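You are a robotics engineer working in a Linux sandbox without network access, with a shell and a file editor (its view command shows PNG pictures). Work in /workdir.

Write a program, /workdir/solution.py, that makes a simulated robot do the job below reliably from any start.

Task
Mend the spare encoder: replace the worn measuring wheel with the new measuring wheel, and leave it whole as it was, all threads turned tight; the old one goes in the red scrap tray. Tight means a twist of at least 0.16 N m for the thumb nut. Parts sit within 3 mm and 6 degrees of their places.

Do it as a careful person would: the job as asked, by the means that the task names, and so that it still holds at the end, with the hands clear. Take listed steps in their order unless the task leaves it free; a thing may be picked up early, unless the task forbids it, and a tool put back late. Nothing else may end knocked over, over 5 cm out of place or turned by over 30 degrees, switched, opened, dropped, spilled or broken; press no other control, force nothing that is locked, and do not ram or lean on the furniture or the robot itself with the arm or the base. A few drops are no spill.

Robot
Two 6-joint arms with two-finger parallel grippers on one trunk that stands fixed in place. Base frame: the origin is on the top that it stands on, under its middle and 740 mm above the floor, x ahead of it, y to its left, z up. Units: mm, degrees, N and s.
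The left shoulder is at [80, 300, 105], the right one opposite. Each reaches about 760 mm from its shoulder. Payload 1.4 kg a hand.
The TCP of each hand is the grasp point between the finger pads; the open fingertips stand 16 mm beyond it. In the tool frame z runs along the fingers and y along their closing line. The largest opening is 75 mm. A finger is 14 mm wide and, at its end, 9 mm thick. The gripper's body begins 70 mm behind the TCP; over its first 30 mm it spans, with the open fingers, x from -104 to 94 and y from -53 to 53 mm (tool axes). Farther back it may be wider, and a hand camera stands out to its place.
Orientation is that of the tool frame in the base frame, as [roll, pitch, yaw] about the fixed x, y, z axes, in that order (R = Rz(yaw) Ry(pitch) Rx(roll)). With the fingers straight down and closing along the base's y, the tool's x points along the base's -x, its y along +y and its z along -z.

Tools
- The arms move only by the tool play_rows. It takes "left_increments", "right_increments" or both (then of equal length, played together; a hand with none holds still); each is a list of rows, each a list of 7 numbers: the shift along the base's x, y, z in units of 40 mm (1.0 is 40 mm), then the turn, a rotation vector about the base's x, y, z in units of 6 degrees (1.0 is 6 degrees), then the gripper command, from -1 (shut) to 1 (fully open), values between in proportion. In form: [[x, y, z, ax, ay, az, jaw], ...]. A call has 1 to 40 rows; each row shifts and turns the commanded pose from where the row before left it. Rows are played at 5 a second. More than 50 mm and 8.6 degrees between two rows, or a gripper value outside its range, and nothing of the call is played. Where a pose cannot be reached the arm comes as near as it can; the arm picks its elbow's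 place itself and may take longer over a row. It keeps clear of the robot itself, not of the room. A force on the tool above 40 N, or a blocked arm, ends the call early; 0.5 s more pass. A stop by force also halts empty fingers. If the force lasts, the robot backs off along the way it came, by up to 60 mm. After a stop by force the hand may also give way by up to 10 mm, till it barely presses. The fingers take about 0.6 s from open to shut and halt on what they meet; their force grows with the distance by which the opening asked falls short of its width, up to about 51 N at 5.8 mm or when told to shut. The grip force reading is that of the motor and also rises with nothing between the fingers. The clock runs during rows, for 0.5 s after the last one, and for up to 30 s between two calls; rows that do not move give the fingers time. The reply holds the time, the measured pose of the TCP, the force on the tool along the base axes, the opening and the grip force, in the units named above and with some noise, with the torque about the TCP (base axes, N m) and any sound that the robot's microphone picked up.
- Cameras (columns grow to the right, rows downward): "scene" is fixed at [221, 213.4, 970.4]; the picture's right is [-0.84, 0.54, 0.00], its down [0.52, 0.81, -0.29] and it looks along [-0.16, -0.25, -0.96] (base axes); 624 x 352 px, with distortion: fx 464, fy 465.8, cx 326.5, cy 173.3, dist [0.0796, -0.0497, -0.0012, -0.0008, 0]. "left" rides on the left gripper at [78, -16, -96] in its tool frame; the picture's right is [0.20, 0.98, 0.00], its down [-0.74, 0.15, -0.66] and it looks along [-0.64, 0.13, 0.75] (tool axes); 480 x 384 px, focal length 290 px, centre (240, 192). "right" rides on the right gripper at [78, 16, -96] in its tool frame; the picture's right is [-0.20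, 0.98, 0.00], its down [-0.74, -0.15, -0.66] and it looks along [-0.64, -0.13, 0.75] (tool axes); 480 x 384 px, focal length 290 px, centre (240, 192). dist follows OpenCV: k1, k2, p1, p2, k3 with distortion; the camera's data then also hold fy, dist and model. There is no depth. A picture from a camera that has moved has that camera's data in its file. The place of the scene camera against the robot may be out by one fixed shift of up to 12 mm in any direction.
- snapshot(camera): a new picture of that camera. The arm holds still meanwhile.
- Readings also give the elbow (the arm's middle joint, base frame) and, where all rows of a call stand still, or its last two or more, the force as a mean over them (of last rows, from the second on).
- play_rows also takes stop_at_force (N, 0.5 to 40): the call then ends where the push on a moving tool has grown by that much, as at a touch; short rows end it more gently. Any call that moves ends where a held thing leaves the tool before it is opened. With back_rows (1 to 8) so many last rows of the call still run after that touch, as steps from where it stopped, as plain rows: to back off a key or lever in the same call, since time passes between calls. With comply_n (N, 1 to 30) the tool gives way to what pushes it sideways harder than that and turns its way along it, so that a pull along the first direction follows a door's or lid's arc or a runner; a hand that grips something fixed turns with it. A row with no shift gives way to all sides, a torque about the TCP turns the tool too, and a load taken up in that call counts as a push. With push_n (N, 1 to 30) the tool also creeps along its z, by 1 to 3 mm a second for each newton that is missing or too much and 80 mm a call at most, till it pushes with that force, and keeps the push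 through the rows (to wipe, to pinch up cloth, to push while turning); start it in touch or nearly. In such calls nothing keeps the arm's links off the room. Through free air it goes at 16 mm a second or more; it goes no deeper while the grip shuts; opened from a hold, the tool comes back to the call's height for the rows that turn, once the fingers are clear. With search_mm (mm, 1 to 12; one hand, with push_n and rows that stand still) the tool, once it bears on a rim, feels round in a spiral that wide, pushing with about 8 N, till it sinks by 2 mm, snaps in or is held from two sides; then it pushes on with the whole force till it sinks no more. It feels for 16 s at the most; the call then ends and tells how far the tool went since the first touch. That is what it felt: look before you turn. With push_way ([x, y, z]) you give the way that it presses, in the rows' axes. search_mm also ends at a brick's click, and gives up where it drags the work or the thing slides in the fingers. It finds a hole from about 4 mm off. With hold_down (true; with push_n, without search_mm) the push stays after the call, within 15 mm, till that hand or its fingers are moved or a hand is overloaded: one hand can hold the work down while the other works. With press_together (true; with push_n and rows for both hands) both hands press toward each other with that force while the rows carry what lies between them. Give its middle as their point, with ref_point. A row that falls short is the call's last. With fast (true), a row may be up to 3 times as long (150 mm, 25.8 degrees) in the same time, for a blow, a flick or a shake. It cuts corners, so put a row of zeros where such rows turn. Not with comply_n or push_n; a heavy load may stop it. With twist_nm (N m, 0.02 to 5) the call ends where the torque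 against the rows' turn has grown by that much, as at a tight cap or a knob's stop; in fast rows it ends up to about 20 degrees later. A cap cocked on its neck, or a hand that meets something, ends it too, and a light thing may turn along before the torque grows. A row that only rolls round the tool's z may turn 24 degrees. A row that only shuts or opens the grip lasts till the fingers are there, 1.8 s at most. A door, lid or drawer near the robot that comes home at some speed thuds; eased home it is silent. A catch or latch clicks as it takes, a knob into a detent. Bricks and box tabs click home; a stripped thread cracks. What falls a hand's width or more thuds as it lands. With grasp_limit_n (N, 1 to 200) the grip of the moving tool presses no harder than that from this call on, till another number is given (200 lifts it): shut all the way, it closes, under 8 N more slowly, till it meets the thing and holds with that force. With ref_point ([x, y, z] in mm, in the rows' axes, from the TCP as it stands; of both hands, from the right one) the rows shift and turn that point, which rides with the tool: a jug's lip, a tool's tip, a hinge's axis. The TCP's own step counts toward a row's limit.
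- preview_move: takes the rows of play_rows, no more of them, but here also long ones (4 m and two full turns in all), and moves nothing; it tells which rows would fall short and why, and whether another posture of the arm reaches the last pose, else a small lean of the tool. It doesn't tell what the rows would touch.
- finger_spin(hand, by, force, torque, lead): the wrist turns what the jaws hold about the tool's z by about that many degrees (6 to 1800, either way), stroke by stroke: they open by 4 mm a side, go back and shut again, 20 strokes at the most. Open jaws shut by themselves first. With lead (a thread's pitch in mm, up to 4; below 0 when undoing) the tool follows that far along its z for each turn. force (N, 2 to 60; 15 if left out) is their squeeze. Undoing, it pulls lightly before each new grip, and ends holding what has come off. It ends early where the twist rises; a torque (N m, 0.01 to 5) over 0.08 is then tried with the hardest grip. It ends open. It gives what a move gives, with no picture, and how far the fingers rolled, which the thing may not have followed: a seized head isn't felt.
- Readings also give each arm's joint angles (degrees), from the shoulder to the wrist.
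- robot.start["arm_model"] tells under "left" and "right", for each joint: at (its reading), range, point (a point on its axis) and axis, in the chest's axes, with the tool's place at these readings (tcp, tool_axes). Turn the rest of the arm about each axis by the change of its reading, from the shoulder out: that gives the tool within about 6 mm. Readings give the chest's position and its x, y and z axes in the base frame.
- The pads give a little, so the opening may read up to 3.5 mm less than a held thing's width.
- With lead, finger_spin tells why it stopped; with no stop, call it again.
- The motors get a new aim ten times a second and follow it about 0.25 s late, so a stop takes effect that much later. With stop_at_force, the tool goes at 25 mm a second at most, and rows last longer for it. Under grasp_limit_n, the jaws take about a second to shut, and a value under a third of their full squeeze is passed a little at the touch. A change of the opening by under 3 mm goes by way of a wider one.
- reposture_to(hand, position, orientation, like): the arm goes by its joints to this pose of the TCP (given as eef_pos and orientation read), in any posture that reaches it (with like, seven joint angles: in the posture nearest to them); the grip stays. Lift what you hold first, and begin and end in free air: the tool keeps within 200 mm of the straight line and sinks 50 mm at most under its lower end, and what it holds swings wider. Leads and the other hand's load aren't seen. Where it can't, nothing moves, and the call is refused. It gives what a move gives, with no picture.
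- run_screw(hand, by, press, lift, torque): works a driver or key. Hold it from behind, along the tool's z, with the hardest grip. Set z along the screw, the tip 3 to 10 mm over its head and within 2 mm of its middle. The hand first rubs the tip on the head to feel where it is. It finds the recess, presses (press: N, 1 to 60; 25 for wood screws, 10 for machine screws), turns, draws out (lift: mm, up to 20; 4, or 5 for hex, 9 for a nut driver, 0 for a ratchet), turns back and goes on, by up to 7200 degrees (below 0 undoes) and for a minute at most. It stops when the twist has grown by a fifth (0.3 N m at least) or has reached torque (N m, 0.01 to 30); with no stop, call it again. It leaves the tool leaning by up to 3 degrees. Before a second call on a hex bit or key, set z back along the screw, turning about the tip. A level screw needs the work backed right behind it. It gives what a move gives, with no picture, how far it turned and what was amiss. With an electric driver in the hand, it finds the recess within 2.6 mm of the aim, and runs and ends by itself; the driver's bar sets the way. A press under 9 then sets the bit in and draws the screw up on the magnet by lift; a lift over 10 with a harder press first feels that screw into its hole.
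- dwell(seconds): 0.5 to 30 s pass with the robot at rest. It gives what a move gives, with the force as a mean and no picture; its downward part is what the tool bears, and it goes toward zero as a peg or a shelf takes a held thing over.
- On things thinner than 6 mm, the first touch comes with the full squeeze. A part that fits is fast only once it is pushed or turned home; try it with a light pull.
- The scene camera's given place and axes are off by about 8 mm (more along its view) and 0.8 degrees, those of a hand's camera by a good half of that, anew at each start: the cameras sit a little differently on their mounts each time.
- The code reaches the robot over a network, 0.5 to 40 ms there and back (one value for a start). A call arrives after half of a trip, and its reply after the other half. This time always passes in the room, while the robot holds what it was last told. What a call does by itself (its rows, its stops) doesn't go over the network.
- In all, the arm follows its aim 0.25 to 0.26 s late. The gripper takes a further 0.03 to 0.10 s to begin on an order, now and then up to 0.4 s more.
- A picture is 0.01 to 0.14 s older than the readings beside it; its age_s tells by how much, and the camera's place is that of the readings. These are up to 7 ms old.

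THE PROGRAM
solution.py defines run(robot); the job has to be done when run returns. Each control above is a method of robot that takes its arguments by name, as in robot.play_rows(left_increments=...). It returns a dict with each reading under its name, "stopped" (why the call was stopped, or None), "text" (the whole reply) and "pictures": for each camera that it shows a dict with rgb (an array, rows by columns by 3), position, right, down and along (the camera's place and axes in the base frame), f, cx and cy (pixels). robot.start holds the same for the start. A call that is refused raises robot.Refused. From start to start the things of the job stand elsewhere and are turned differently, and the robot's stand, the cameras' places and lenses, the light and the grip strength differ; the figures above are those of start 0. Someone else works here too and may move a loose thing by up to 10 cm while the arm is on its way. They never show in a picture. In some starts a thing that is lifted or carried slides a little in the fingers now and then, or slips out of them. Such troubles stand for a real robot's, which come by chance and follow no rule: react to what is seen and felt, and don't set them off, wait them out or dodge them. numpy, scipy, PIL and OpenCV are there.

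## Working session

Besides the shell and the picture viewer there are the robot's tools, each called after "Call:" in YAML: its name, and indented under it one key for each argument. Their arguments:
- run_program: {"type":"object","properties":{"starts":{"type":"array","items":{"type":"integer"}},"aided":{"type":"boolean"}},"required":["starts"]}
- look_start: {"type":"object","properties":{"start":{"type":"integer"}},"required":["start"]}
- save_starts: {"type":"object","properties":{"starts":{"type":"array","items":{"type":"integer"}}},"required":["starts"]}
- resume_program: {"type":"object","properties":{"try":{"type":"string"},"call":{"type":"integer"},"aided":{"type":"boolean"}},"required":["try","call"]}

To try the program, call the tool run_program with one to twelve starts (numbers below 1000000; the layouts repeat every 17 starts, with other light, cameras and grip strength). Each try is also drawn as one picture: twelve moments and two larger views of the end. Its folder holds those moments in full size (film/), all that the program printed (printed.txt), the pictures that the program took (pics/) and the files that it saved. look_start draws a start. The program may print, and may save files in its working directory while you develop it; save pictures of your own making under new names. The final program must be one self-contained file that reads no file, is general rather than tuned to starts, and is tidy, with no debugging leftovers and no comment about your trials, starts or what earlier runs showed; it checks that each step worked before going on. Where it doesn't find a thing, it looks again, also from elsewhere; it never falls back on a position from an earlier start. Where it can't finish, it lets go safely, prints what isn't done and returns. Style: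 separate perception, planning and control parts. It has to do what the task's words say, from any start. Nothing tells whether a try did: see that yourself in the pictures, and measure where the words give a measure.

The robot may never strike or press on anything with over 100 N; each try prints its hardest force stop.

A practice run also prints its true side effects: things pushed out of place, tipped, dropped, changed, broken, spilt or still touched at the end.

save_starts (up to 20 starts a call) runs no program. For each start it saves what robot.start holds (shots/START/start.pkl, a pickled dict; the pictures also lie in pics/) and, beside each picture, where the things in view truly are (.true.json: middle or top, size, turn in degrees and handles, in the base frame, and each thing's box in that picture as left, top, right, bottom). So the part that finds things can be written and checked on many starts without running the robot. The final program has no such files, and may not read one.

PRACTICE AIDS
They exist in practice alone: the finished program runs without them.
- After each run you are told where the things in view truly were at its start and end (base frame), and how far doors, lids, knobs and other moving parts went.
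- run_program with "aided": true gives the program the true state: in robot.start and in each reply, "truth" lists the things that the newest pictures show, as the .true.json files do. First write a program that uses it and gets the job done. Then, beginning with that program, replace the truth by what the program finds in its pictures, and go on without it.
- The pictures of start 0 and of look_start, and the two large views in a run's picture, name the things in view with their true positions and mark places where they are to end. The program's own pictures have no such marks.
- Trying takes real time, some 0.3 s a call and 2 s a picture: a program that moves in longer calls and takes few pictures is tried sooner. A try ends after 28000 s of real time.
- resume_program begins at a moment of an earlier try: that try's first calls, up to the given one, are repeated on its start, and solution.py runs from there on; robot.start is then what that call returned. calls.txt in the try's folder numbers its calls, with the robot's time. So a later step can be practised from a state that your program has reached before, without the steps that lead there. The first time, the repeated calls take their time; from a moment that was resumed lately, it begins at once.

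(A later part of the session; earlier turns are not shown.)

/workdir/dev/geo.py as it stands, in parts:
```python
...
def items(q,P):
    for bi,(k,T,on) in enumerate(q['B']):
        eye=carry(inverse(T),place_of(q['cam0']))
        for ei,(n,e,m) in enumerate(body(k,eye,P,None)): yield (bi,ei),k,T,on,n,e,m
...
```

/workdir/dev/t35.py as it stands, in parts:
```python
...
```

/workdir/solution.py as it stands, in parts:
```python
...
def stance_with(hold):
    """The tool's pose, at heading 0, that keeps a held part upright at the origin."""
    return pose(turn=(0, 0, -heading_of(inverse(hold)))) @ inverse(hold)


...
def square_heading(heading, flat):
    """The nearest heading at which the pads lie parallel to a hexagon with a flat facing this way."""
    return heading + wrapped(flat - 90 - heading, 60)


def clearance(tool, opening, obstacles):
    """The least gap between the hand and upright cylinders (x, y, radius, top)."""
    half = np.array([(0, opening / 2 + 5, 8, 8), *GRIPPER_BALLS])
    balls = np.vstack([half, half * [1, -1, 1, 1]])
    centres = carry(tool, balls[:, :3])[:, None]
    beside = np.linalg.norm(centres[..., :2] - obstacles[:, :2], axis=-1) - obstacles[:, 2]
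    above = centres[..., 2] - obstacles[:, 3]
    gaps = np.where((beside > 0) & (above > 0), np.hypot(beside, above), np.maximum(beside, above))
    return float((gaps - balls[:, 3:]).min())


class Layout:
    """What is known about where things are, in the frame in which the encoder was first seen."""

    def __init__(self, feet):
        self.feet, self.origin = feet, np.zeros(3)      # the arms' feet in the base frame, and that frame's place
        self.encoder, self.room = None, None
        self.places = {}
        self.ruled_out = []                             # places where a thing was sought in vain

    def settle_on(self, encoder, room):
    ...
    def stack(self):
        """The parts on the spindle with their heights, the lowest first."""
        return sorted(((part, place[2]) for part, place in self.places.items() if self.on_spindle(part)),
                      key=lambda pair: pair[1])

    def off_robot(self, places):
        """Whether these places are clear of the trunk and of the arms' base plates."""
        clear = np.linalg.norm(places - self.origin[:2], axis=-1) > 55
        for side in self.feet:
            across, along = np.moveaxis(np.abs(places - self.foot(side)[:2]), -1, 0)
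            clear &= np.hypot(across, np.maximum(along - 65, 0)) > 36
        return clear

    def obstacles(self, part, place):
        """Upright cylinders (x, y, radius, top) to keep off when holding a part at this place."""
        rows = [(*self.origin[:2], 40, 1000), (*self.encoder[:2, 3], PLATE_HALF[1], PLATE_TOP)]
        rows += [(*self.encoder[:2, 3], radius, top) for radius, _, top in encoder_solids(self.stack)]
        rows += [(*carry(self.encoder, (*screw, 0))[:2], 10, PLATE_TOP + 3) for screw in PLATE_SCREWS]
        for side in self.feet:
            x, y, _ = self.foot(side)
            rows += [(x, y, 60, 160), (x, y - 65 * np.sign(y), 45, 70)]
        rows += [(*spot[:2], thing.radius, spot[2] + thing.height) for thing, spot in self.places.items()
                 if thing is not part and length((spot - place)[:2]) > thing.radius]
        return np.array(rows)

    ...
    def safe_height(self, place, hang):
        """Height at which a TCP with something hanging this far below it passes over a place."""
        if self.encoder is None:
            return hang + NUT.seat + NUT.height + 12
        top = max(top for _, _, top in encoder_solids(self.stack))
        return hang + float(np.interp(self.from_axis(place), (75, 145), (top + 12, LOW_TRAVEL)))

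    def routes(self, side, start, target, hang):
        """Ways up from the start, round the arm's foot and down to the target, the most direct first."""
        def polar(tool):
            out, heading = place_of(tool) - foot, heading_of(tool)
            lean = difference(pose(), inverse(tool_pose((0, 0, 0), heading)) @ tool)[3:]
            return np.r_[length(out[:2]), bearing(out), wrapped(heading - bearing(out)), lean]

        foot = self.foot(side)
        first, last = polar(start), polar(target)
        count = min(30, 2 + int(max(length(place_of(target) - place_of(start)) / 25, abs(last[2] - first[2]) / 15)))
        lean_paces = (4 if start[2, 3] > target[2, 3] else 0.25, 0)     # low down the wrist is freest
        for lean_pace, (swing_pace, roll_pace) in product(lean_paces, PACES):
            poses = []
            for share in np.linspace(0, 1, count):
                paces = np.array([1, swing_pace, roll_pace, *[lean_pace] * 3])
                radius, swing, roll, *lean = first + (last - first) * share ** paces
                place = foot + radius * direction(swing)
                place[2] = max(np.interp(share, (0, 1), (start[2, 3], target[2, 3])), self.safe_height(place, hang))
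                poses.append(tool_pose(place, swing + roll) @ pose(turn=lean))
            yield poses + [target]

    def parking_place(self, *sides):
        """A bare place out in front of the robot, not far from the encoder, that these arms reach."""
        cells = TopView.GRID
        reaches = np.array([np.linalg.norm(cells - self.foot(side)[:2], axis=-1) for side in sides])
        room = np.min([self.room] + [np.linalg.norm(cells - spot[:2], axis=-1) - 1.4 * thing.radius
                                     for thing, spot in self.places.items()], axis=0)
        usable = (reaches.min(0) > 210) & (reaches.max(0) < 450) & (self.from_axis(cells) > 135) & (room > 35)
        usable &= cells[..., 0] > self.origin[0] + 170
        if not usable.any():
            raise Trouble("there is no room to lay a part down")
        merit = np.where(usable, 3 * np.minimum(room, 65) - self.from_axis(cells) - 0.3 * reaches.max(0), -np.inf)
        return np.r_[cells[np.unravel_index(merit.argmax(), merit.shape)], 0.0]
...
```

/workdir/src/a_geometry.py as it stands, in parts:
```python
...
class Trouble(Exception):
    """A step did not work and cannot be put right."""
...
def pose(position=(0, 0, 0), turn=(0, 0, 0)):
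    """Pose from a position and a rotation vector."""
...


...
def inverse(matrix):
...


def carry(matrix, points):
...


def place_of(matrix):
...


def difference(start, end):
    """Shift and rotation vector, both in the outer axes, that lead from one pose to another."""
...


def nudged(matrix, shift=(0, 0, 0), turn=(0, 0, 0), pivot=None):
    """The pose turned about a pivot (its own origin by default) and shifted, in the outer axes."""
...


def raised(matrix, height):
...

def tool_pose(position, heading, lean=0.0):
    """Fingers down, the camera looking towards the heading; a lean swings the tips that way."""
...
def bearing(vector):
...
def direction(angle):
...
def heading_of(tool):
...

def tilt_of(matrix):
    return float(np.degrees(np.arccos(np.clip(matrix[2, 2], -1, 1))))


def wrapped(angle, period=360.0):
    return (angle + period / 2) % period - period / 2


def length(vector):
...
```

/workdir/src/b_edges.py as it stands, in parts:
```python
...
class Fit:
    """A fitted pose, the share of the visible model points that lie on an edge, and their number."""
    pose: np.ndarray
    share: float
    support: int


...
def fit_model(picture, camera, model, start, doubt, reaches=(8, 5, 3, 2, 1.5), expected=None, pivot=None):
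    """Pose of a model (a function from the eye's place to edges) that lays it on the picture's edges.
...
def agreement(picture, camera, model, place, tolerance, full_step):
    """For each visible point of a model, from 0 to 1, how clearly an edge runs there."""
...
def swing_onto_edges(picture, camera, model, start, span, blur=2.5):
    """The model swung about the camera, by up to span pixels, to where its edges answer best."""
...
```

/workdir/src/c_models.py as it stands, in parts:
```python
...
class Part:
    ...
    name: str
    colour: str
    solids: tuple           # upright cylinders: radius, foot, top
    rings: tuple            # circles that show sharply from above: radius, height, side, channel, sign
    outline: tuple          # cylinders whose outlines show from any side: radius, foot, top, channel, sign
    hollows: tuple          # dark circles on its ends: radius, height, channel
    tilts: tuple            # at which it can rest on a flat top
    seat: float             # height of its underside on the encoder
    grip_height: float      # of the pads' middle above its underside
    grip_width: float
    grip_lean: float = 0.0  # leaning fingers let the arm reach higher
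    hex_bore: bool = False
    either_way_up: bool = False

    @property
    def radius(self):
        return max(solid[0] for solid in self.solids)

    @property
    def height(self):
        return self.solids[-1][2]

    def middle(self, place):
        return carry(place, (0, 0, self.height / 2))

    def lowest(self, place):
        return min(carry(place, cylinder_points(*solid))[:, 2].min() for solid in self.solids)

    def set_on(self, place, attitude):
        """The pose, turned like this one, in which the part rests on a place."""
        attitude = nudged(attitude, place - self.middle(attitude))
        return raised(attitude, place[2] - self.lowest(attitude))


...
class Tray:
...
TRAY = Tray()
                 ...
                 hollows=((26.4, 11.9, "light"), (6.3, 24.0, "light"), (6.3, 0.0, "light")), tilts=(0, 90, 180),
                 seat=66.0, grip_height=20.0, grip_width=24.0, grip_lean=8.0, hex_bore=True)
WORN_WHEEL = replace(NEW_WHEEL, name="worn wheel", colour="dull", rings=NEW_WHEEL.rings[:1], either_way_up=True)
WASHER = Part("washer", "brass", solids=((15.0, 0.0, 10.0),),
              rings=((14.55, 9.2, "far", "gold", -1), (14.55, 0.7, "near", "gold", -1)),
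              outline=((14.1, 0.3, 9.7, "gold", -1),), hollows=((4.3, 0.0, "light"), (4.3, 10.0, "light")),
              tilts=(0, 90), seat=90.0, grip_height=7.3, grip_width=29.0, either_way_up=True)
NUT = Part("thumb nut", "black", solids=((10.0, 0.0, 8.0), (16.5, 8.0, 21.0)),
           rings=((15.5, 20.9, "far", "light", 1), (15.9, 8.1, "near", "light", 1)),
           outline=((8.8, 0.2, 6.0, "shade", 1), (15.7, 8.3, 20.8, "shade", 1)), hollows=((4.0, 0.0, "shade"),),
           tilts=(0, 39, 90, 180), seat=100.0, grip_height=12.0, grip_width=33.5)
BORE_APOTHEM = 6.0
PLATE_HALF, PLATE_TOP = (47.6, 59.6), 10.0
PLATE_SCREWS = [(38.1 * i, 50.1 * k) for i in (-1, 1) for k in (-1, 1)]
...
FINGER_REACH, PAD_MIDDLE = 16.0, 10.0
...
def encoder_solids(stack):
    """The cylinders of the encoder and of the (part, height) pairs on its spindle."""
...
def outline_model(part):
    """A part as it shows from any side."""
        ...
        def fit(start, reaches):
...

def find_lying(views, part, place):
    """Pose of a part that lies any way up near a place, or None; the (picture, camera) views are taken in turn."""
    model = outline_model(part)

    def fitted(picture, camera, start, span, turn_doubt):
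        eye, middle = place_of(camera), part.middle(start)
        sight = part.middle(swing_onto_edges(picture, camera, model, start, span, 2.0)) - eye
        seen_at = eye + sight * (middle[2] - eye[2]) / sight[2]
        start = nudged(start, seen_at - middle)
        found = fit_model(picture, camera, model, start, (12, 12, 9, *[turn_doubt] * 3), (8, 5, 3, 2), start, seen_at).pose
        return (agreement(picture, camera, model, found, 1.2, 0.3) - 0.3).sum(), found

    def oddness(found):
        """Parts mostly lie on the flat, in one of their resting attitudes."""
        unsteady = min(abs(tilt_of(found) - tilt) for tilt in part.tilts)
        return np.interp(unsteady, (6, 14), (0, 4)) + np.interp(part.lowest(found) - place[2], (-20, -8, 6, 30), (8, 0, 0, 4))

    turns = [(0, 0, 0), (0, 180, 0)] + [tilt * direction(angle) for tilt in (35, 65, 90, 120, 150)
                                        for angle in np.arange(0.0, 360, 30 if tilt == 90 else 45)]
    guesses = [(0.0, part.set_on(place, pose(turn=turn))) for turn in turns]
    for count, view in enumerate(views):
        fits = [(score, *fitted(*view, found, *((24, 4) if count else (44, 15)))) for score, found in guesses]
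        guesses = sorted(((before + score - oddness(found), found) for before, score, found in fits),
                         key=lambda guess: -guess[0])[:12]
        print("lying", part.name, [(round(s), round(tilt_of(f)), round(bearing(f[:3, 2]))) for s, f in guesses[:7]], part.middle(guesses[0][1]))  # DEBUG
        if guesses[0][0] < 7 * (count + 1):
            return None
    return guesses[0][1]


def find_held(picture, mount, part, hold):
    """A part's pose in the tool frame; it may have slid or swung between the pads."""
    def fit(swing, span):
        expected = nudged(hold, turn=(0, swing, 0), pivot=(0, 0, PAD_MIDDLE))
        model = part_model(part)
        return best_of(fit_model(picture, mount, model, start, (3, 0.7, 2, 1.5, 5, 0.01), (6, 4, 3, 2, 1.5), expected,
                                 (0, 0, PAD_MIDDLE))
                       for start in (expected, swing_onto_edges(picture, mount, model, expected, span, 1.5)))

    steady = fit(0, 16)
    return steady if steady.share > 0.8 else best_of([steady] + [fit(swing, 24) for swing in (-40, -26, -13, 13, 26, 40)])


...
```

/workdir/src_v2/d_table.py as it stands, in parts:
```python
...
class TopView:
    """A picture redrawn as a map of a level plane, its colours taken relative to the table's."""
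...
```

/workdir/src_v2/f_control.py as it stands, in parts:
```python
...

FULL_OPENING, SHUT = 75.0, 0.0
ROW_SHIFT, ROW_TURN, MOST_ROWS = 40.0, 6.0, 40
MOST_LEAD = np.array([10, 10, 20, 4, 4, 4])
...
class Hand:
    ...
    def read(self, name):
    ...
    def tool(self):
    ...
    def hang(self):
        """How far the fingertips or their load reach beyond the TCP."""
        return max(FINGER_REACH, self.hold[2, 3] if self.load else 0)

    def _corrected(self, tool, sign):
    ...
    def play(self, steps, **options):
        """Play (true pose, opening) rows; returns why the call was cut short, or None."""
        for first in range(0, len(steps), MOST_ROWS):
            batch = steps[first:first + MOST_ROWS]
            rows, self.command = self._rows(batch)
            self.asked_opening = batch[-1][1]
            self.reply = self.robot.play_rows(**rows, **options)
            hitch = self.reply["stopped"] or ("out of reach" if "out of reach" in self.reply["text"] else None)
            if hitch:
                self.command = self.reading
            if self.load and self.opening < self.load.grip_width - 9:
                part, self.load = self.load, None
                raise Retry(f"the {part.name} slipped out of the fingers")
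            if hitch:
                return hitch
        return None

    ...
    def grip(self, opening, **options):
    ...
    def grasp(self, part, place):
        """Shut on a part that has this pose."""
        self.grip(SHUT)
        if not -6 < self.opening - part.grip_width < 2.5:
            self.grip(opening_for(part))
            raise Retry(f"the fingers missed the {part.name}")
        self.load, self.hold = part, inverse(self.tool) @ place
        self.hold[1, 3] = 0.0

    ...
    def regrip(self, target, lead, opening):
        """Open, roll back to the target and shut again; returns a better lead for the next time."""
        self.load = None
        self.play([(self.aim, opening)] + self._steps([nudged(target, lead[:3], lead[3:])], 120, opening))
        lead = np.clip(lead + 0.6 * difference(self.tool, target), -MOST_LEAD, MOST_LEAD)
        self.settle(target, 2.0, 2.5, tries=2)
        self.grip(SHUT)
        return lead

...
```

View /workdir/start0/pics/000_scene.png

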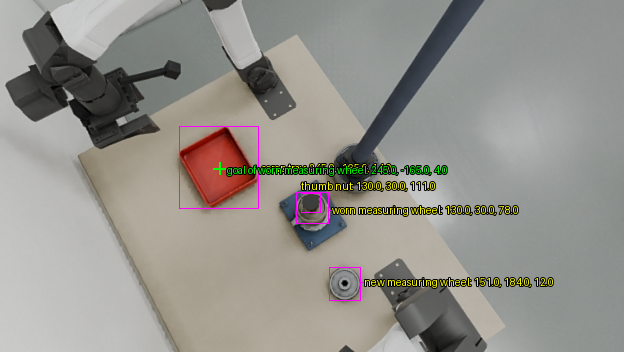

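```bash
cd /workdir && rm -rf src_v3 && cp -r src src_v3 && python3 - <<'EOF'
import re
def sub(path, old, new, count=1):
    s=open(path).read(); assert s.count(old)>=1, (path, old[:60]); 
    if count==1: assert s.count(old)==1, (path, old[:60], s.count(old))
    open(path,'w').write(s.replace(old,new))
A='src/a_geometry.py'; C='src/c_models.py'; D='src/d_table.py'; E='src/e_planning.py'; F='src/f_control.py'
sub(A,'''def tilt_of(matrix):
    return float(np.degrees(np.arccos(np.clip(matrix[2, 2], -1, 1))))
''','''def lean_of(tool):
    return float(np.degrees(np.arctan2(tool[:3, 2] @ direction(heading_of(tool)), -tool[2, 2])))


def tilt_of(matrix):
    return float(np.degrees(np.arccos(np.clip(matrix[2, 2], -1, 1))))
''')
# ---- parts
sub(C,"    grip_height: float      # of the pads' middle above its underside\n","    tip_height: float       # of the fingertips above its underside, in the usual grip\n")
sub(C,"grip_height=20.0","tip_height=13.1"); sub(C,"grip_height=7.3","tip_height=1.3"); sub(C,"grip_height=12.0","tip_height=6.0")
sub(C,'''    def middle(self, place):''','''    @property
    def tipping_angle(self):
        """The tilt from which it still falls back on its underside."""
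        return float(np.degrees(np.arctan2(self.solids[0][0], self.height / 2)))

    def width_when(self, place):
        """A part that is more on its side than upright is gripped where it is widest."""
        return self.grip_width if tilt_of(place) < 45 else 2 * self.radius

    def middle(self, place):''')
sub(C,'''    def set_on(self, place, attitude):''','''    def footing(self, place):
        """The spot under its middle on the level that bears it."""
        return np.r_[self.middle(place)[:2], self.lowest(place)]

    def set_on(self, place, attitude):''')
sub(C,'''        attitude = nudged(attitude, place - self.middle(attitude))
        return raised(attitude, place[2] - self.lowest(attitude))
''','''        return nudged(attitude, place - self.footing(attitude))
''')
s=open(C).read()
a=s.index('def find_lying('); b=s.index('def find_held(')
s=s[:a]+'''def find_outline(picture, camera, part, expected, span, turn_doubt=4):
    """Fit a part's outline near where it is expected; the support counts clear edges less the missing ones."""
    model, eye, middle = outline_model(part), place_of(camera), part.middle(expected)
    sight = part.middle(swing_onto_edges(picture, camera, model, expected, span, 2.0)) - eye
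    seen_at = eye + sight * (middle[2] - eye[2]) / sight[2]
    start = nudged(expected, seen_at - middle)
    found = fit_model(picture, camera, model, start, (12, 12, 9, *[turn_doubt] * 3), (8, 5, 3, 2), start, seen_at).pose
    clearness = agreement(picture, camera, model, found, 1.2, 0.3)
    return Fit(found, clearness.sum() / max(len(clearness), 1), (clearness - 0.3).sum())


def find_lying(views, part, place):
    """Pose of a part that lies any way up near a place, or None; the (picture, camera) views are taken in turn."""
    def oddness(found):
        """Parts mostly lie on the flat, in one of their resting attitudes."""
        unsteady = min(abs(tilt_of(found) - tilt) for tilt in part.tilts)
        return np.interp(unsteady, (6, 14), (0, 4)) + np.interp(part.lowest(found) - place[2], (-20, -8, 6, 30), (8, 0, 0, 4))

    turns = [(0, 0, 0), (0, 180, 0)] + [tilt * direction(angle) for tilt in (35, 65, 90, 120, 150)
                                        for angle in np.arange(0.0, 360, 30 if tilt == 90 else 45)]
    guesses = [(0.0, part.set_on(place, pose(turn=turn))) for turn in turns]
    for count, view in enumerate(views):
        fits = [(score, find_outline(*view, part, found, *((24, 4) if count else (44, 15)))) for score, found in guesses]
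        guesses = sorted(((score + fit.support - oddness(fit.pose), fit.pose) for score, fit in fits),
                         key=lambda guess: -guess[0])[:12]
        print("lying", part.name, [(round(s), round(tilt_of(f)), round(bearing(f[:3, 2]))) for s, f in guesses[:7]], part.footing(guesses[0][1]), [round(f.share, 2) for _, f in fits if f.pose is guesses[0][1]])  # DEBUG
        if guesses[0][0] < 7 * (count + 1):
            return None
    found = guesses[0][1]
    same_both_ways = len(part.solids) == 1
    return found @ pose((0, 0, part.height), (180, 0, 0)) if same_both_ways and tilt_of(found) > 90 else found


'''+s[b:]
open(C,'w').write(s)
sub('src/b_edges.py','''    support: int
''','''    support: float
''')
EOF
python3 dev/t35.py nut washer wheel 2>&1 | cut -c1-190 | tail -90
```

```text
== 200 thumb nut 180 [290.6  18.2  11. ]
lying thumb nut [(30, 178, -88), (28, 178, -86), (25, 2, -81), (25, 4, -53), (25, 4, -86), (23, 4, -124), (20, 38, 96)] [285.15  14.14   0.67] [np.float64(0.64)]
lying thumb nut [(50, 178, -20), (48, 178, -27), (42, 4, -50), (42, 4, -51), (42, 5, -40), (41, 3, -91), (33, 36, 119)] [285.26  13.75   0.22] [np.float64(0.54)]
== 200 worn wheel 22 [317.6  13.2  23. ]
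lying worn wheel [(62, 22, -20), (62, 22, -19), (39, 23, -25), (9, 155, 112), (4, 178, -4), (4, 148, 136), (2, 92, -36)] [312.3    8.8   -2.63] [np.float64(0.7)]
lying worn wheel [(114, 23, -18), (113, 23, -18), (89, 23, -18), (8, 151, 148), (7, 153, 112), (5, 100, -33), (4, 175, 48)] [312.23   9.04  -1.99] [np.float64(0.65)]
== 201 thumb nut 39 [262.  92.  13.]
lying thumb nut [(26, 42, 57), (26, 37, 56), (24, 30, 112), (22, 37, 43), (22, 37, 89), (21, 37, 155), (20, 49, 136)] [265.28  95.86  -1.81] [np.float64(0.88)]
lying thumb nut [(53, 37, 53), (52, 37, 53), (49, 36, 51), (36, 52, 133), (33, 9, -123), (32, 9, -121), (32, 38, 82)] [266.29  95.17  -2.43] [np.float64(0.9)]
== 201 washer 180 [330. -13.   5.]
lying washer [(35, 1, 86), (34, 1, 96), (34, 1, 31), (34, 1, 110), (34, 1, 96), (31, 179, -90), (31, 179, -90)] [332.92 -10.64   0.77] [np.float64(0.89)]
lying washer [(67, 2, 108), (67, 2, 118), (66, 3, 104), (66, 3, 106), (66, 3, 97), (60, 178, -51), (59, 177, -87)] [333.4  -11.39  -1.04] [np.float64(0.84)]
== 202 new wheel 0 [259. 149.  12.]
lying new wheel [(75, 2, -73), (17, 180, -124), (8, 158, 86), (8, 25, -96), (6, 156, 134), (6, 162, 55), (5, 27, -54)] [254.75 148.63  -3.19] [np.float64(0.73)]
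lying new wheel [(159, 1, -64), (44, 6, -83), (30, 175, 143), (19, 165, 145), (17, 12, 78), (12, 165, 101), (7, 23, -49)] [255.92 146.68  -2.69] [np.float64(0.79)]
== 202 washer 158 [176.  39.  10.]
lying washer [(11, 98, -2), (10, 16, 2), (9, 14, 2), (9, 17, -1), (9, 102, -3), (9, 78, 178), (9, 17, -6)] [175.29  37.63  -3.55] [np.float64(0.93)]
== 203 new wheel 0 [338. 133.  12.]
lying new wheel [(80, 1, -58), (16, 174, 120), (14, 164, 123), (13, 22, 119), (12, 20, -56), (11, 16, 109), (10, 156, 79)] [341.2  137.28  -2.21] [np.float64(0.76)]
lying new wheel [(167, 1, -56), (61, 7, -39), (56, 4, 168), (56, 4, 151), (31, 166, 152), (29, 15, 133), (28, 165, 147)] [341.52 137.15  -2.9 ] [np.float64(0.8)]
== 203 thumb nut 90 [272.  84.  17.]
lying thumb nut [(38, 89, -12), (38, 90, -12), (19, 66, 3), (15, 59, 8), (13, 85, 164), (7, 38, 95), (7, 43, 168)] [274.68  85.96  -0.91] [np.float64(0.85)]
lying thumb nut [(80, 93, -14), (79, 93, -14), (32, 87, 167), (24, 66, 0), (23, 36, 172), (20, 54, 4), (19, 39, 94)] [276.28  84.64  -4.04] [np.float64(0.79)]
== 203 washer 0 [303. -72.   5.]
lying washer [(36, 2, 83), (36, 3, 89), (36, 2, 81), (36, 2, 91), (36, 3, 93), (36, 2, 87), (36, 2, 97)] [304.4  -69.56   1.79] [np.float64(0.91)]
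lying washer [(70, 2, 116), (70, 2, 116), (70, 2, 116), (70, 2, 118), (70, 2, 120), (70, 2, 115), (70, 2, 115)] [303.41 -70.54   0.78] [np.float64(0.89)]
== 203 worn wheel 180 [291. 148.  12.]
lying worn wheel [(23, 179, 4), (23, 177, -9), (22, 177, -32), (22, 177, 78), (12, 122, -63), (12, 124, -64), (11, 167, 109)] [296.47 150.77  -4.39] [np.float64(0.59)]
lying worn wheel [(46, 177, 50), (45, 177, 50), (44, 177, 52), (44, 177, 63), (30, 176, 85), (16, 126, -60), (14, 124, -62)] [296.81 151.19  -4.67] [np.float64(0.59)]
== 204 thumb nut 180 [226.2  33.4  11. ]
lying thumb nut [(34, 176, -90), (23, 32, 74), (22, 4, -142), (22, 7, -69), (21, 10, 82), (20, 30, 93), (20, 10, -36)] [225.8   33.32  -0.27] [np.float64(0.66)]
lying thumb nut [(67, 177, -50), (47, 2, -156), (45, 5, -66), (43, 6, 116), (42, 6, -39), (35, 34, 70), (33, 28, 106)] [225.57  33.02  -0.55] [np.float64(0.65)]
== 204 washer 0 [220.2  55.4   5. ]
lying washer [(36, 4, 86), (35, 3, 86), (35, 3, 82), (35, 4, 108), (35, 3, 99), (34, 5, 71), (32, 175, -92)] [219.23  55.72  -2.55] [np.float64(0.91)]
lying washer [(70, 4, 111), (69, 4, 117), (69, 4, 112), (69, 4, 109), (68, 4, 124), (68, 4, 122), (65, 6, 105)] [219.22  55.81  -2.  ] [np.float64(0.88)]
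== 206 new wheel 0 [323. 130.  12.]
lying new wheel [(75, 1, -80), (14, 15, 99), (13, 165, 120), (13, 166, 110), (10, 157, 85), (5, 154, -106), (4, 157, -38)] [314.77 126.77   1.26] [np.float64(0.73)]
lying new wheel [(149, 1, -44), (28, 166, 147), (28, 12, 110), (27, 166, 145), (19, 165, 151), (17, 163, 99), (7, 159, -40)] [314.53 126.26   1.49] [np.float64(0.73)]
== 206 thumb nut 180 [308.  75.  11.]
lying thumb nut [(28, 176, -120), (28, 176, -119), (20, 39, 89), (20, 4, -69), (19, 6, -10), (19, 7, -87), (18, 40, 113)] [301.73  73.37   1.01] [np.float64(0.62)]
lying thumb nut [(57, 177, -43), (56, 177, -45), (43, 2, -64), (42, 3, -77), (40, 3, -16), (37, 4, 169), (33, 43, 90)] [301.27  73.14   1.17] [np.float64(0.63)]
== 206 worn wheel 180 [375.  96.  12.]
lying worn wheel [(22, 179, -149), (22, 179, -153), (22, 179, -138), (8, 121, -70), (8, 122, -70), (7, 168, -166), (5, 164, 54)] [368.57  92.3   -1.5 ] [np.float64(0.57)]
lying worn wheel [(40, 178, 124), (39, 179, 132), (39, 178, 125), (25, 178, 80), (18, 171, 161), (14, 169, 145), (4, 161, 87)] [367.85  91.86  -0.13] [np.float64(0.52)]
== 207 thumb nut 180 [329.  15.  11.]
lying thumb nut [(36, 177, -98), (25, 1, 107), (25, 1, -82), (23, 2, -44), (18, 39, 108), (17, 37, 87), (13, 54, 50)] [328.99  16.07   0.72] [np.float64(0.72)]
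lying thumb nut [(64, 175, -67), (46, 2, 66), (46, 2, 46), (44, 2, 16), (32, 41, 111), (30, 40, 88), (25, 49, 59)] [327.84  15.1    0.27] [np.float64(0.62)]
== 207 worn wheel 0 [328.  14.  33.]
lying worn wheel [(33, 171, 95), (22, 169, 87), (21, 166, 69), (19, 17, 126), (16, 58, 96), (15, 173, 53), (14, 101, -85)] [329.5    3.67  -4.46] [np.float64(0.71)]
lying worn wheel [(55, 169, 104), (45, 172, 140), (45, 169, 102), (43, 169, 101), (34, 17, 137), (33, 169, 150), (23, 19, 83)] [340.13   6.27 -10.26] [np.float64(0.61)]
== 208 new wheel 0 [344.33 102.67  12.  ]
lying new wheel [(70, 2, -65), (14, 164, 116), (14, 15, 106), (12, 165, 107), (6, 169, 115), (5, 159, -178), (5, 16, 178)] [347.02 106.04  -3.22] [np.float64(0.7)]
lying new wheel [(145, 2, -47), (90, 1, -43), (80, 1, -53), (26, 166, 142), (19, 167, 133), (18, 166, 144), (14, 165, 169)] [348.73 105.15  -3.83] [np.float64(0.74)]
== 208 washer 90 [356.33 210.67  14.  ]
lying washer [(33, 90, 152), (33, 90, -28), (33, 90, 152), (33, 90, -28), (33, 89, 152), (33, 90, 152), (33, 90, -28)] [362.48 213.9   -9.36] [np.float64(0.88)]
lying washer [(64, 89, 152), (64, 89, 152), (64, 91, -28), (64, 91, -28), (64, 89, 152), (64, 89, 152), (63, 91, -28)] [365.4  214.63 -10.16] [np.float64(0.85)]
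== 209 thumb nut 0 [225. 107.  11.]
lying thumb nut [(26, 3, 27), (26, 2, -2), (25, 6, 2), (24, 32, 104), (22, 35, 92), (22, 6, -172), (20, 68, 86)] [226.85 107.33  -4.52] [np.float64(0.87)]
lying thumb nut [(51, 3, -132), (51, 2, -143), (49, 1, -23), (48, 6, -153), (44, 33, 114), (44, 40, 147), (40, 36, 91)] [228.41 108.86  -3.54] [np.float64(0.87)]
== 210 new wheel 0 [290. 179.  12.]
lying new wheel [(82, 1, -45), (16, 179, -172), (13, 15, 120), (8, 160, 130), (4, 168, 25), (1, 155, 164), (1, 96, -91)] [298.26 181.42  -3.36] [np.float64(0.77)]
lying new wheel [(164, 1, -31), (35, 180, -40), (25, 10, 130), (21, 177, 6), (16, 167, 144), (15, 165, 162), (5, 157, -169)] [298.98 181.75  -2.88] [np.float64(0.77)]
== 210 thumb nut 90 [280. -48.  17.]
lying thumb nut [(26, 93, -6), (17, 93, -10), (13, 89, 176), (2, 62, -102), (1, 37, -22), (1, 5, -150), (1, 36, -21)] [282.36 -48.78  -0.56] [np.float64(0.69)]
lying thumb nut [(60, 92, -6), (51, 93, -6), (27, 85, 174), (15, 80, 164), (12, 43, 34), (9, 41, 165), (9, 35, -16)] [285.01 -50.49  -3.83] [np.float64(0.69)]
== 210 washer 0 [265. 257.   5.]
lying washer [(30, 3, 103), (29, 2, 162), (29, 1, 152), (29, 2, -180), (28, 2, -135), (27, 3, -92), (26, 178, -30)] [274.83 262.82  -2.9 ] [np.float64(0.8)]
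lying washer [(58, 5, 110), (56, 3, -161), (56, 2, -160), (56, 4, -124), (56, 3, -142), (55, 4, -112), (50, 176, -58)] [275.16 262.85  -3.2 ] [np.float64(0.78)]
== 210 worn wheel 0 [341.  42.  12.]
lying worn wheel [(81, 1, -86), (2, 95, -91), (1, 153, 13), (1, 154, 178), (1, 135, -81), (0, 93, -34), (0, 25, -88)] [347.86  42.9   -1.55] [np.float64(0.77)]
lying worn wheel [(150, 1, -30), (10, 157, 161), (5, 162, 121), (1, 156, 58), (-1, 151, 26), (-3, 97, -57), (-3, 27, -42)] [348.32  42.78  -2.27] [np.float64(0.7)]
== 211 thumb nut 0 [201.  10.  11.]
lying thumb nut [(21, 33, 172), (21, 6, 37), (21, 5, 107), (21, 45, -138), (20, 48, -140), (19, 6, -81), (19, 42, -127)] [204.14  12.27   0.52] [np.float64(0.85)]
lying thumb nut [(46, 5, 149), (44, 4, -123), (44, 2, 66), (37, 43, 103), (36, 49, 102), (36, 34, 172), (31, 42, -142)] [202.17  11.26  -1.16] [np.float64(0.84)]
== 211 washer 180 [142. -44.   5.]
lying washer [(29, 5, 21), (29, 6, 33), (29, 5, 89), (28, 5, 102), (28, 5, 118), (27, 6, -68), (26, 5, -148)] [140.44 -44.37   5.2 ] [np.float64(0.79)]
lying washer [(62, 5, 83), (61, 5, 97), (61, 5, 86), (61, 5, 100), (60, 5, 109), (59, 3, 94), (59, 4, 115)] [139.95 -44.57   0.8 ] [np.float64(0.86)]
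```

```bash
cd /workdir && cat > src/e_planning.py <<'EOF'


# =====================================================================================
# Planning: grips, routes and places to lay things down
# =====================================================================================

FULL_OPENING, SHUT = 75.0, 0.0
LOW_TRAVEL = 45.0                       # least height of the fingertips or the load on the way
LEAST_GAP, AMPLE_GAP = -15.0, 20.0      # as the generous balls below measure it
MOST_LEAN = 45.0
OTHER_LEANS = (-10.0, 22.0, 38.0)       # for places near an arm's foot, far from it, or beside something tall
PACES = ((1, 1), (0.4, 1), (2.5, 1), (1, 0.3), (1, 3), (0.4, 3), (2.5, 0.3))    # of swing and roll: early under 1

# Balls (x, y, z, radius) that fill one half of the gripper, its camera and the wrist.
GRIPPER_BALLS = [(-12, 30, -20, 18), (-30, 28, -50, 25), (-80, 28, -90, 25), (-25, 28, -90, 25),
                 (-45, 0, -150, 35), (-100, 0, -165, 45), (-45, 0, -240, 60), (78, 12, -96, 22)]
BODY_CORNERS = list(product((-104, 94), (-53, 53), (-70,)))


def opening_for(width):
    return min(width + 16, FULL_OPENING)


def lowest_tip(tool, opening=0.0):
    return carry(tool, list(product((-7, 7), (-opening / 2, opening / 2), (FINGER_REACH,))))[:, 2].min()


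def pads_at(height, lean):
    """The tool's pose, at heading 0, with the middle of its pads at this height over the origin."""
    return tool_pose((0, 0, height), 0, lean) @ pose((0, 0, -PAD_MIDDLE))


def stance_for(part, lean):
    """The tool's pose, at heading 0, for holding an upright part whose underside is at the origin."""
    return pads_at(part.tip_height - lowest_tip(pads_at(0, lean)), lean)


def stance_with(hold):
    """The tool's pose, at heading 0, that keeps a held part upright at the origin."""
    return pose(turn=(0, 0, -heading_of(inverse(hold)))) @ inverse(hold)


def tool_at(place, heading, stance):
    return pose(place, (0, 0, heading)) @ stance


def square_heading(heading, flat):
    """The nearest heading at which the pads lie parallel to a hexagon with a flat facing this way."""
    return heading + wrapped(flat - 90 - heading, 60)


def upright_grips(part, place, natural, flat=None):
    """(cost, tool) for taking an upright part.  A wheel sits best with the pads parallel to a flat of its bore."""
    for lean, turn in product((part.grip_lean, *OTHER_LEANS), range(-120, 121, 15)):
        heading = turn + (natural if flat is None else square_heading(natural, flat))
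        askew = 0 if flat is None else abs(square_heading(heading, flat) - heading)
        cost = 0 if lean == part.grip_lean else max(7, 0.35 * lean)
        yield cost + 0.3 * askew, tool_at(place, heading, stance_for(part, lean))


def tumbled_grips(part, found, natural):
    """(cost, tool) for taking a part that has any pose, so that it can be turned the right way up."""
    width, tilt, (_, foot, top) = part.width_when(found), tilt_of(found), max(part.solids)
    across = direction(bearing(found[:3, 2]) + 90) @ found[:3, :3]
    level = found @ pose(turn=(0, 0, bearing(across) - 90))         # the same pose with its y level
    floor = part.lowest(found)
    for lean in part.grip_lean + np.arange(-185, 175, 5.0):
        if abs(abs(lean) - tilt) > MOST_LEAN or tilt < 45 < abs(lean):
            continue
        stance = stance_for(part, lean) if tilt < 45 else pads_at((foot + top) / 2, lean)
        to_turn = abs(wrapped(lean, 180) if part.either_way_up else lean)
        cost = 0.4 * max(0, to_turn - part.tipping_angle) + 4 * (lean != part.grip_lean)
        for roll in range(0, 360, 15):
            tool = level @ pose(turn=(0, 0, roll)) @ stance
            tool = raised(tool, max(0, floor + 1.3 - lowest_tip(tool, width)))
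            slope, sway = 180 - tilt_of(tool), abs(np.degrees(np.arcsin(tool[2, 1])))
            if slope <= MOST_LEAN and sway < 12:
                yield cost + 0.1 * slope + 0.4 * sway, tool


def put_downs(part, hold, place, natural):
    """(cost, tool) for laying down what is held, as nearly upright as the hand can turn it."""
    upright = stance_with(hold)
    wanted = wrapped(lean_of(upright), 180) if part.either_way_up else lean_of(upright)
    for lean in {float(np.clip(wanted, -limit, limit)) for limit in (MOST_LEAN, 40, 35, 25, 10)}:
        attitude = nudged(upright, turn=(0, lean_of(upright) - lean, 0)) @ hold
        stance = part.set_on(np.zeros(3), attitude) @ inverse(hold)
        for turn in range(-105, 106, 15):
            yield 0.5 * abs(wanted - lean), tool_at(place, natural + turn, stance)


def gripper_balls(tool, opening=FULL_OPENING):
    """The centres and radii of balls that fill the hand."""
    half = np.array([(0, opening / 2 + 5, 8, 8), *GRIPPER_BALLS])
    balls = np.vstack([half, half * [1, -1, 1, 1]])
    return carry(tool, balls[:, :3]), balls[:, 3]


def front_of(tool):
    centres, radii = gripper_balls(tool)
    return (centres[:, 0] + radii).max()


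def clearance(tool, opening, obstacles):
    """The least gap between the hand and upright cylinders (x, y, radius, top)."""
    centres, radii = gripper_balls(tool, opening)
    beside = np.linalg.norm(centres[:, None, :2] - obstacles[:, :2], axis=-1) - obstacles[:, 2]
    above = centres[:, None, 2] - obstacles[:, 3]
    gaps = np.where((beside > 0) & (above > 0), np.hypot(beside, above), np.maximum(beside, above))
    return float((gaps - radii[:, None]).min())


class Layout:
    """What is known about where things are, in the frame in which the encoder was first seen."""

    def __init__(self, feet, rest):
        self.feet, self.origin = feet, np.zeros(3)      # the arms' feet in the base frame, and that frame's place
        self.front = front_of(rest) + 30                # the room is known to be free only as far as the hands rest
        self.encoder, self.room = None, None
        self.places = {}
        self.ruled_out = []                             # places where a thing was sought in vain

    def settle_on(self, encoder, room):
        self.encoder, self.room = encoder, room
        self.places = {part: self.on_axis(part.seat) for part in (WORN_WHEEL, WASHER, NUT)}

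    def foot(self, side):
        return self.feet[side] + self.origin

    def outward(self, side, place):
        """The heading at which an arm reaches a place most naturally."""
        return bearing(place - self.foot(side))

    def on_axis(self, height):
        return place_of(self.encoder) + [0, 0, height]

    def from_axis(self, places):
        return np.linalg.norm(np.asarray(places)[..., :2] - self.encoder[:2, 3], axis=-1)

    @property
    def shaft_flat(self):
        return bearing(self.encoder[:3, 1])

    def on_spindle(self, part):
        return part in self.places and self.from_axis(self.places[part]) < 6

    def seated(self, part):
        return self.on_spindle(part) and self.places[part][2] < part.seat + 3

    def in_tray(self, part):
        return length((self.places[part] - self.places[TRAY])[:2]) < TRAY.radius - part.radius + 5

    @property
    def stack(self):
        """The parts on the spindle with their heights, the lowest first."""
        return sorted(((part, place[2]) for part, place in self.places.items() if self.on_spindle(part)),
                      key=lambda pair: pair[1])

    def off_robot(self, places):
        """Whether these places are clear of the trunk and of the arms' base plates."""
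        clear = np.linalg.norm(places - self.origin[:2], axis=-1) > 55
        for side in self.feet:
            across, along = np.moveaxis(np.abs(places - self.foot(side)[:2]), -1, 0)
            clear &= np.hypot(across, np.maximum(along - 65, 0)) > 36
        return clear

    def encoder_cylinders(self):
        return [(*self.encoder[:2, 3], radius, top) for radius, _, top in encoder_solids(self.stack)]

    def obstacles(self, part, place):
        """Upright cylinders (x, y, radius, top) to keep off when holding a part at this place."""
        rows = [(*self.origin[:2], 40, 1000), (*self.encoder[:2, 3], PLATE_HALF[1], PLATE_TOP), *self.encoder_cylinders()]
        rows += [(*carry(self.encoder, (*screw, 0))[:2], 10, PLATE_TOP + 3) for screw in PLATE_SCREWS]
        for side in self.feet:
            x, y, _ = self.foot(side)
            rows += [(x, y, 60, 160), (x, y - 65 * np.sign(y), 45, 70)]
        rows += [(*spot[:2], thing.radius, spot[2] + thing.height) for thing, spot in self.places.items()
                 if thing is not part and length((spot - place)[:2]) > thing.radius]
        return np.array(rows)

    def overreach(self, tool):
        return max(0.0, front_of(tool) - self.front - self.origin[0])

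    def ranked(self, side, part, place, opening, options):
        """Those of the (cost, tool) options for a part at this place that are safe, the best first."""
        natural, obstacles, merits = self.outward(side, place), self.obstacles(part, place), []
        for cost, tool in options:
            roll = abs(wrapped(heading_of(tool) - natural))
            if roll > 110 or self.overreach(tool) or carry(tool, BODY_CORNERS)[:, 2].min() < min(place[2], 0) + 4:
                continue
            gap = min(clearance(tool, opening, obstacles), AMPLE_GAP)
            inward = -np.degrees(np.arcsin(tool[:3, 2] @ direction(natural)))      # the wrist hardly bends that way
            if gap > LEAST_GAP:
                merits.append((gap - cost - 0.05 * roll - max(0, inward - 10), tool))
        return [tool for _, tool in sorted(merits, key=lambda entry: -entry[0])]

    def grips(self, side, part, found, flat=None):
        """Tool poses for taking a part that has this pose."""
        place = part.footing(found)
        natural = self.outward(side, place)
        options = upright_grips(part, place_of(found), natural, flat) if is_upright(found) else tumbled_grips(part, found)
        return self.ranked(side, part, place, opening_for(part.width_when(found)), options)

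    def put_downs(self, side, part, hold, opening, place):
        """Tool poses for laying a held part down at this place."""
        return self.ranked(side, part, place, opening, lay_down_poses(part, hold, place, self.outward(side, place)))

    def safe_height(self, place, hang):
        """Height at which a TCP with something hanging this far below it passes over a place."""
        if self.encoder is None:
            return hang + NUT.seat + NUT.height + 12
        top = max(top for _, _, top in encoder_solids(self.stack))
        return hang + float(np.interp(self.from_axis(place), (75, 145), (top + 12, LOW_TRAVEL)))

    def passable(self, tool, hang):
        """The pose drawn back and raised as far as it takes to pass everything."""
        tool = nudged(tool, (-self.overreach(tool), 0, 0))
        tool = raised(tool, max(0, self.safe_height(place_of(tool), hang) - tool[2, 3]))
        while self.encoder is not None and clearance(tool, FULL_OPENING, np.array(self.encoder_cylinders())) < 8:
            tool = raised(tool, 8)
        return tool

    def routes(self, side, start, target, hang):
        """Ways up from the start, round the arm's foot and down to the target, the most direct first."""
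        def polar(tool):
            out, heading = place_of(tool) - foot, heading_of(tool)
            lean = difference(pose(), inverse(tool_pose((0, 0, 0), heading)) @ tool)[3:]
            return np.r_[length(out[:2]), bearing(out), wrapped(heading - bearing(out)), tool[2, 3], lean]

        foot = self.foot(side)
        first, last = polar(start), polar(target)
        count = min(30, 2 + int(max(length(place_of(target) - place_of(start)) / 25, abs(last[2] - first[2]) / 15,
                                    length(last[4:] - first[4:]) / 15)))
        lean_paces = (4 if start[2, 3] > target[2, 3] else 0.25, 0)     # low down the wrist is freest
        for lean_pace, (swing_pace, roll_pace) in product(lean_paces, PACES):
            poses = []
            for share in np.linspace(0, 1, count):
                paces = np.array([1, swing_pace, roll_pace, 1, *[lean_pace] * 3])
                radius, swing, roll, height, *lean = first + (last - first) * share ** paces
                tool = tool_pose(foot + radius * direction(swing) + [0, 0, height], swing + roll) @ pose(turn=lean)
                poses.append(self.passable(tool, hang))
            yield poses + [target]

    def parking_place(self, *sides):
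        """A bare place out in front of the robot, not far from the encoder, that these arms reach."""
        cells = TopView.GRID
        reaches = np.array([np.linalg.norm(cells - self.foot(side)[:2], axis=-1) for side in sides])
        room = np.min([self.room] + [np.linalg.norm(cells - spot[:2], axis=-1) - 1.4 * thing.radius
                                     for thing, spot in self.places.items()], axis=0)
        usable = (reaches.min(0) > 210) & (reaches.max(0) < 450) & (self.from_axis(cells) > 135) & (room > 35)
        usable &= (cells[..., 0] > self.origin[0] + 170) & (cells[..., 0] < self.origin[0] + self.front - 160)
        if not usable.any():
            raise Trouble("there is no room to lay a part down")
        merit = np.where(usable, 3 * np.minimum(room, 65) - self.from_axis(cells) - 0.3 * reaches.max(0), -np.inf)
        return np.r_[cells[np.unravel_index(merit.argmax(), merit.shape)], 0.0]
EOF
python3 - <<'EOF'
def sub(path, old, new, count=1):
    s=open(path).read(); assert s.count(old)>=1, (path, old[:60]); 
    if count==1: assert s.count(old)==1, (path, old[:60], s.count(old))
    open(path,'w').write(s.replace(old,new))
A='/workdir/src/a_geometry.py'; E='/workdir/src/e_planning.py'; F='/workdir/src/f_control.py'; D='/workdir/src/d_table.py'
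sub(E,'def tumbled_grips(part, found, natural):','def tumbled_grips(part, found):')
sub(E,'def put_downs(part, hold, place, natural):','def lay_down_poses(part, hold, place, natural):')
sub(A,'''def wrapped(''','''def is_upright(matrix):
    return tilt_of(matrix) < 7


def wrapped(''')
sub(F,'FULL_OPENING, SHUT = 75.0, 0.0\n','')
sub(F,'''        """How far the fingertips or their load reach beyond the TCP."""
        return max(FINGER_REACH, self.hold[2, 3] if self.load else 0)
''','''        """How far the fingertips or their load reach below the TCP."""
        return max(FINGER_REACH, self.height - self.load.lowest(self.carried) if self.load else 0)
''')
sub(F,'''        self.grip(SHUT)
        if not -6 < self.opening - part.grip_width < 2.5:
            self.grip(opening_for(part))
''','''        self.grip(SHUT)
        if not -6 < self.opening - part.width_when(place) < 2.5:
            self.grip(opening_for(max(part.width_when(place), self.opening)))
''')
sub(F,'''        part, self.load = self.load, None
        self.grip(opening_for(part))
''','''        self.load = None
        self.grip(opening_for(self.opening + 2))
''')
EOF
grep -n "opening_for\|grip_height\|hover_over\|OTHER_LEANS" src/*.py
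```

```text
src/e_planning.py:11:OTHER_LEANS = (-10.0, 22.0, 38.0)       # for places near an arm's foot, far from it, or beside something tall
src/e_planning.py:20:def opening_for(width):
src/e_planning.py:54:    for lean, turn in product((part.grip_lean, *OTHER_LEANS), range(-120, 121, 15)):
src/e_planning.py:202:        return self.ranked(side, part, place, opening_for(part.width_when(found)), options)
src/f_control.py:139:            self.grip(opening_for(max(part.width_when(place), self.opening)))
src/f_control.py:147:        self.grip(opening_for(self.opening + 2))
src/z_job.py:10:OTHER_LEANS = (-10.0, 22.0)             # for places near an arm's foot, far from it, or beside something tall
src/z_job.py:64:    def hover_over(self, part, place, height, flat=None):
src/z_job.py:67:        leans = (part.grip_lean, *OTHER_LEANS)
src/z_job.py:75:                print("hover", part.name, place, "heading", round(heading_of(grip) - bearing(outward)), "lean", round(tilt_of(grip @ pose(turn=(0, 180, 0)))), "gap", round(clearance(grip, opening_for(part), layout.obstacles(part, place))))  # DEBUG
src/z_job.py:238:            self.use(hand).asked_opening = opening_for(part)
src/z_job.py:239:            grip = self.hover_over(part, place, 50)
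src/z_job.py:247:        better = self.hover_over(part, place_of(found), 40, flat)
src/z_job.py:259:        hand.asked_opening = opening_for(part)
src/z_job.py:310:        grip = self.hover_over(hand.load, self.layout.parking_place(hand.side, next_hand.side), 30)
src/z_job.py:319:            grip = self.hover_over(part, expected + [0, 0, TRAY.floor], 85)
src/z_job.py:395:            lead = hand.regrip(grip, lead, opening_for(NUT))
src/z_job.py:420:            lead = hand.regrip(grip, lead, opening_for(NUT))
src/z_job.py:422:                hand.regrip(nudged(grip, turn=(0, 0, -40)), lead, opening_for(NUT))
src/z_job.py:428:            grip = raised(grip, -min(PITCH * STROKE / 360, grip[2, 3] - NUT.seat - NUT.grip_height - PAD_MIDDLE))
```

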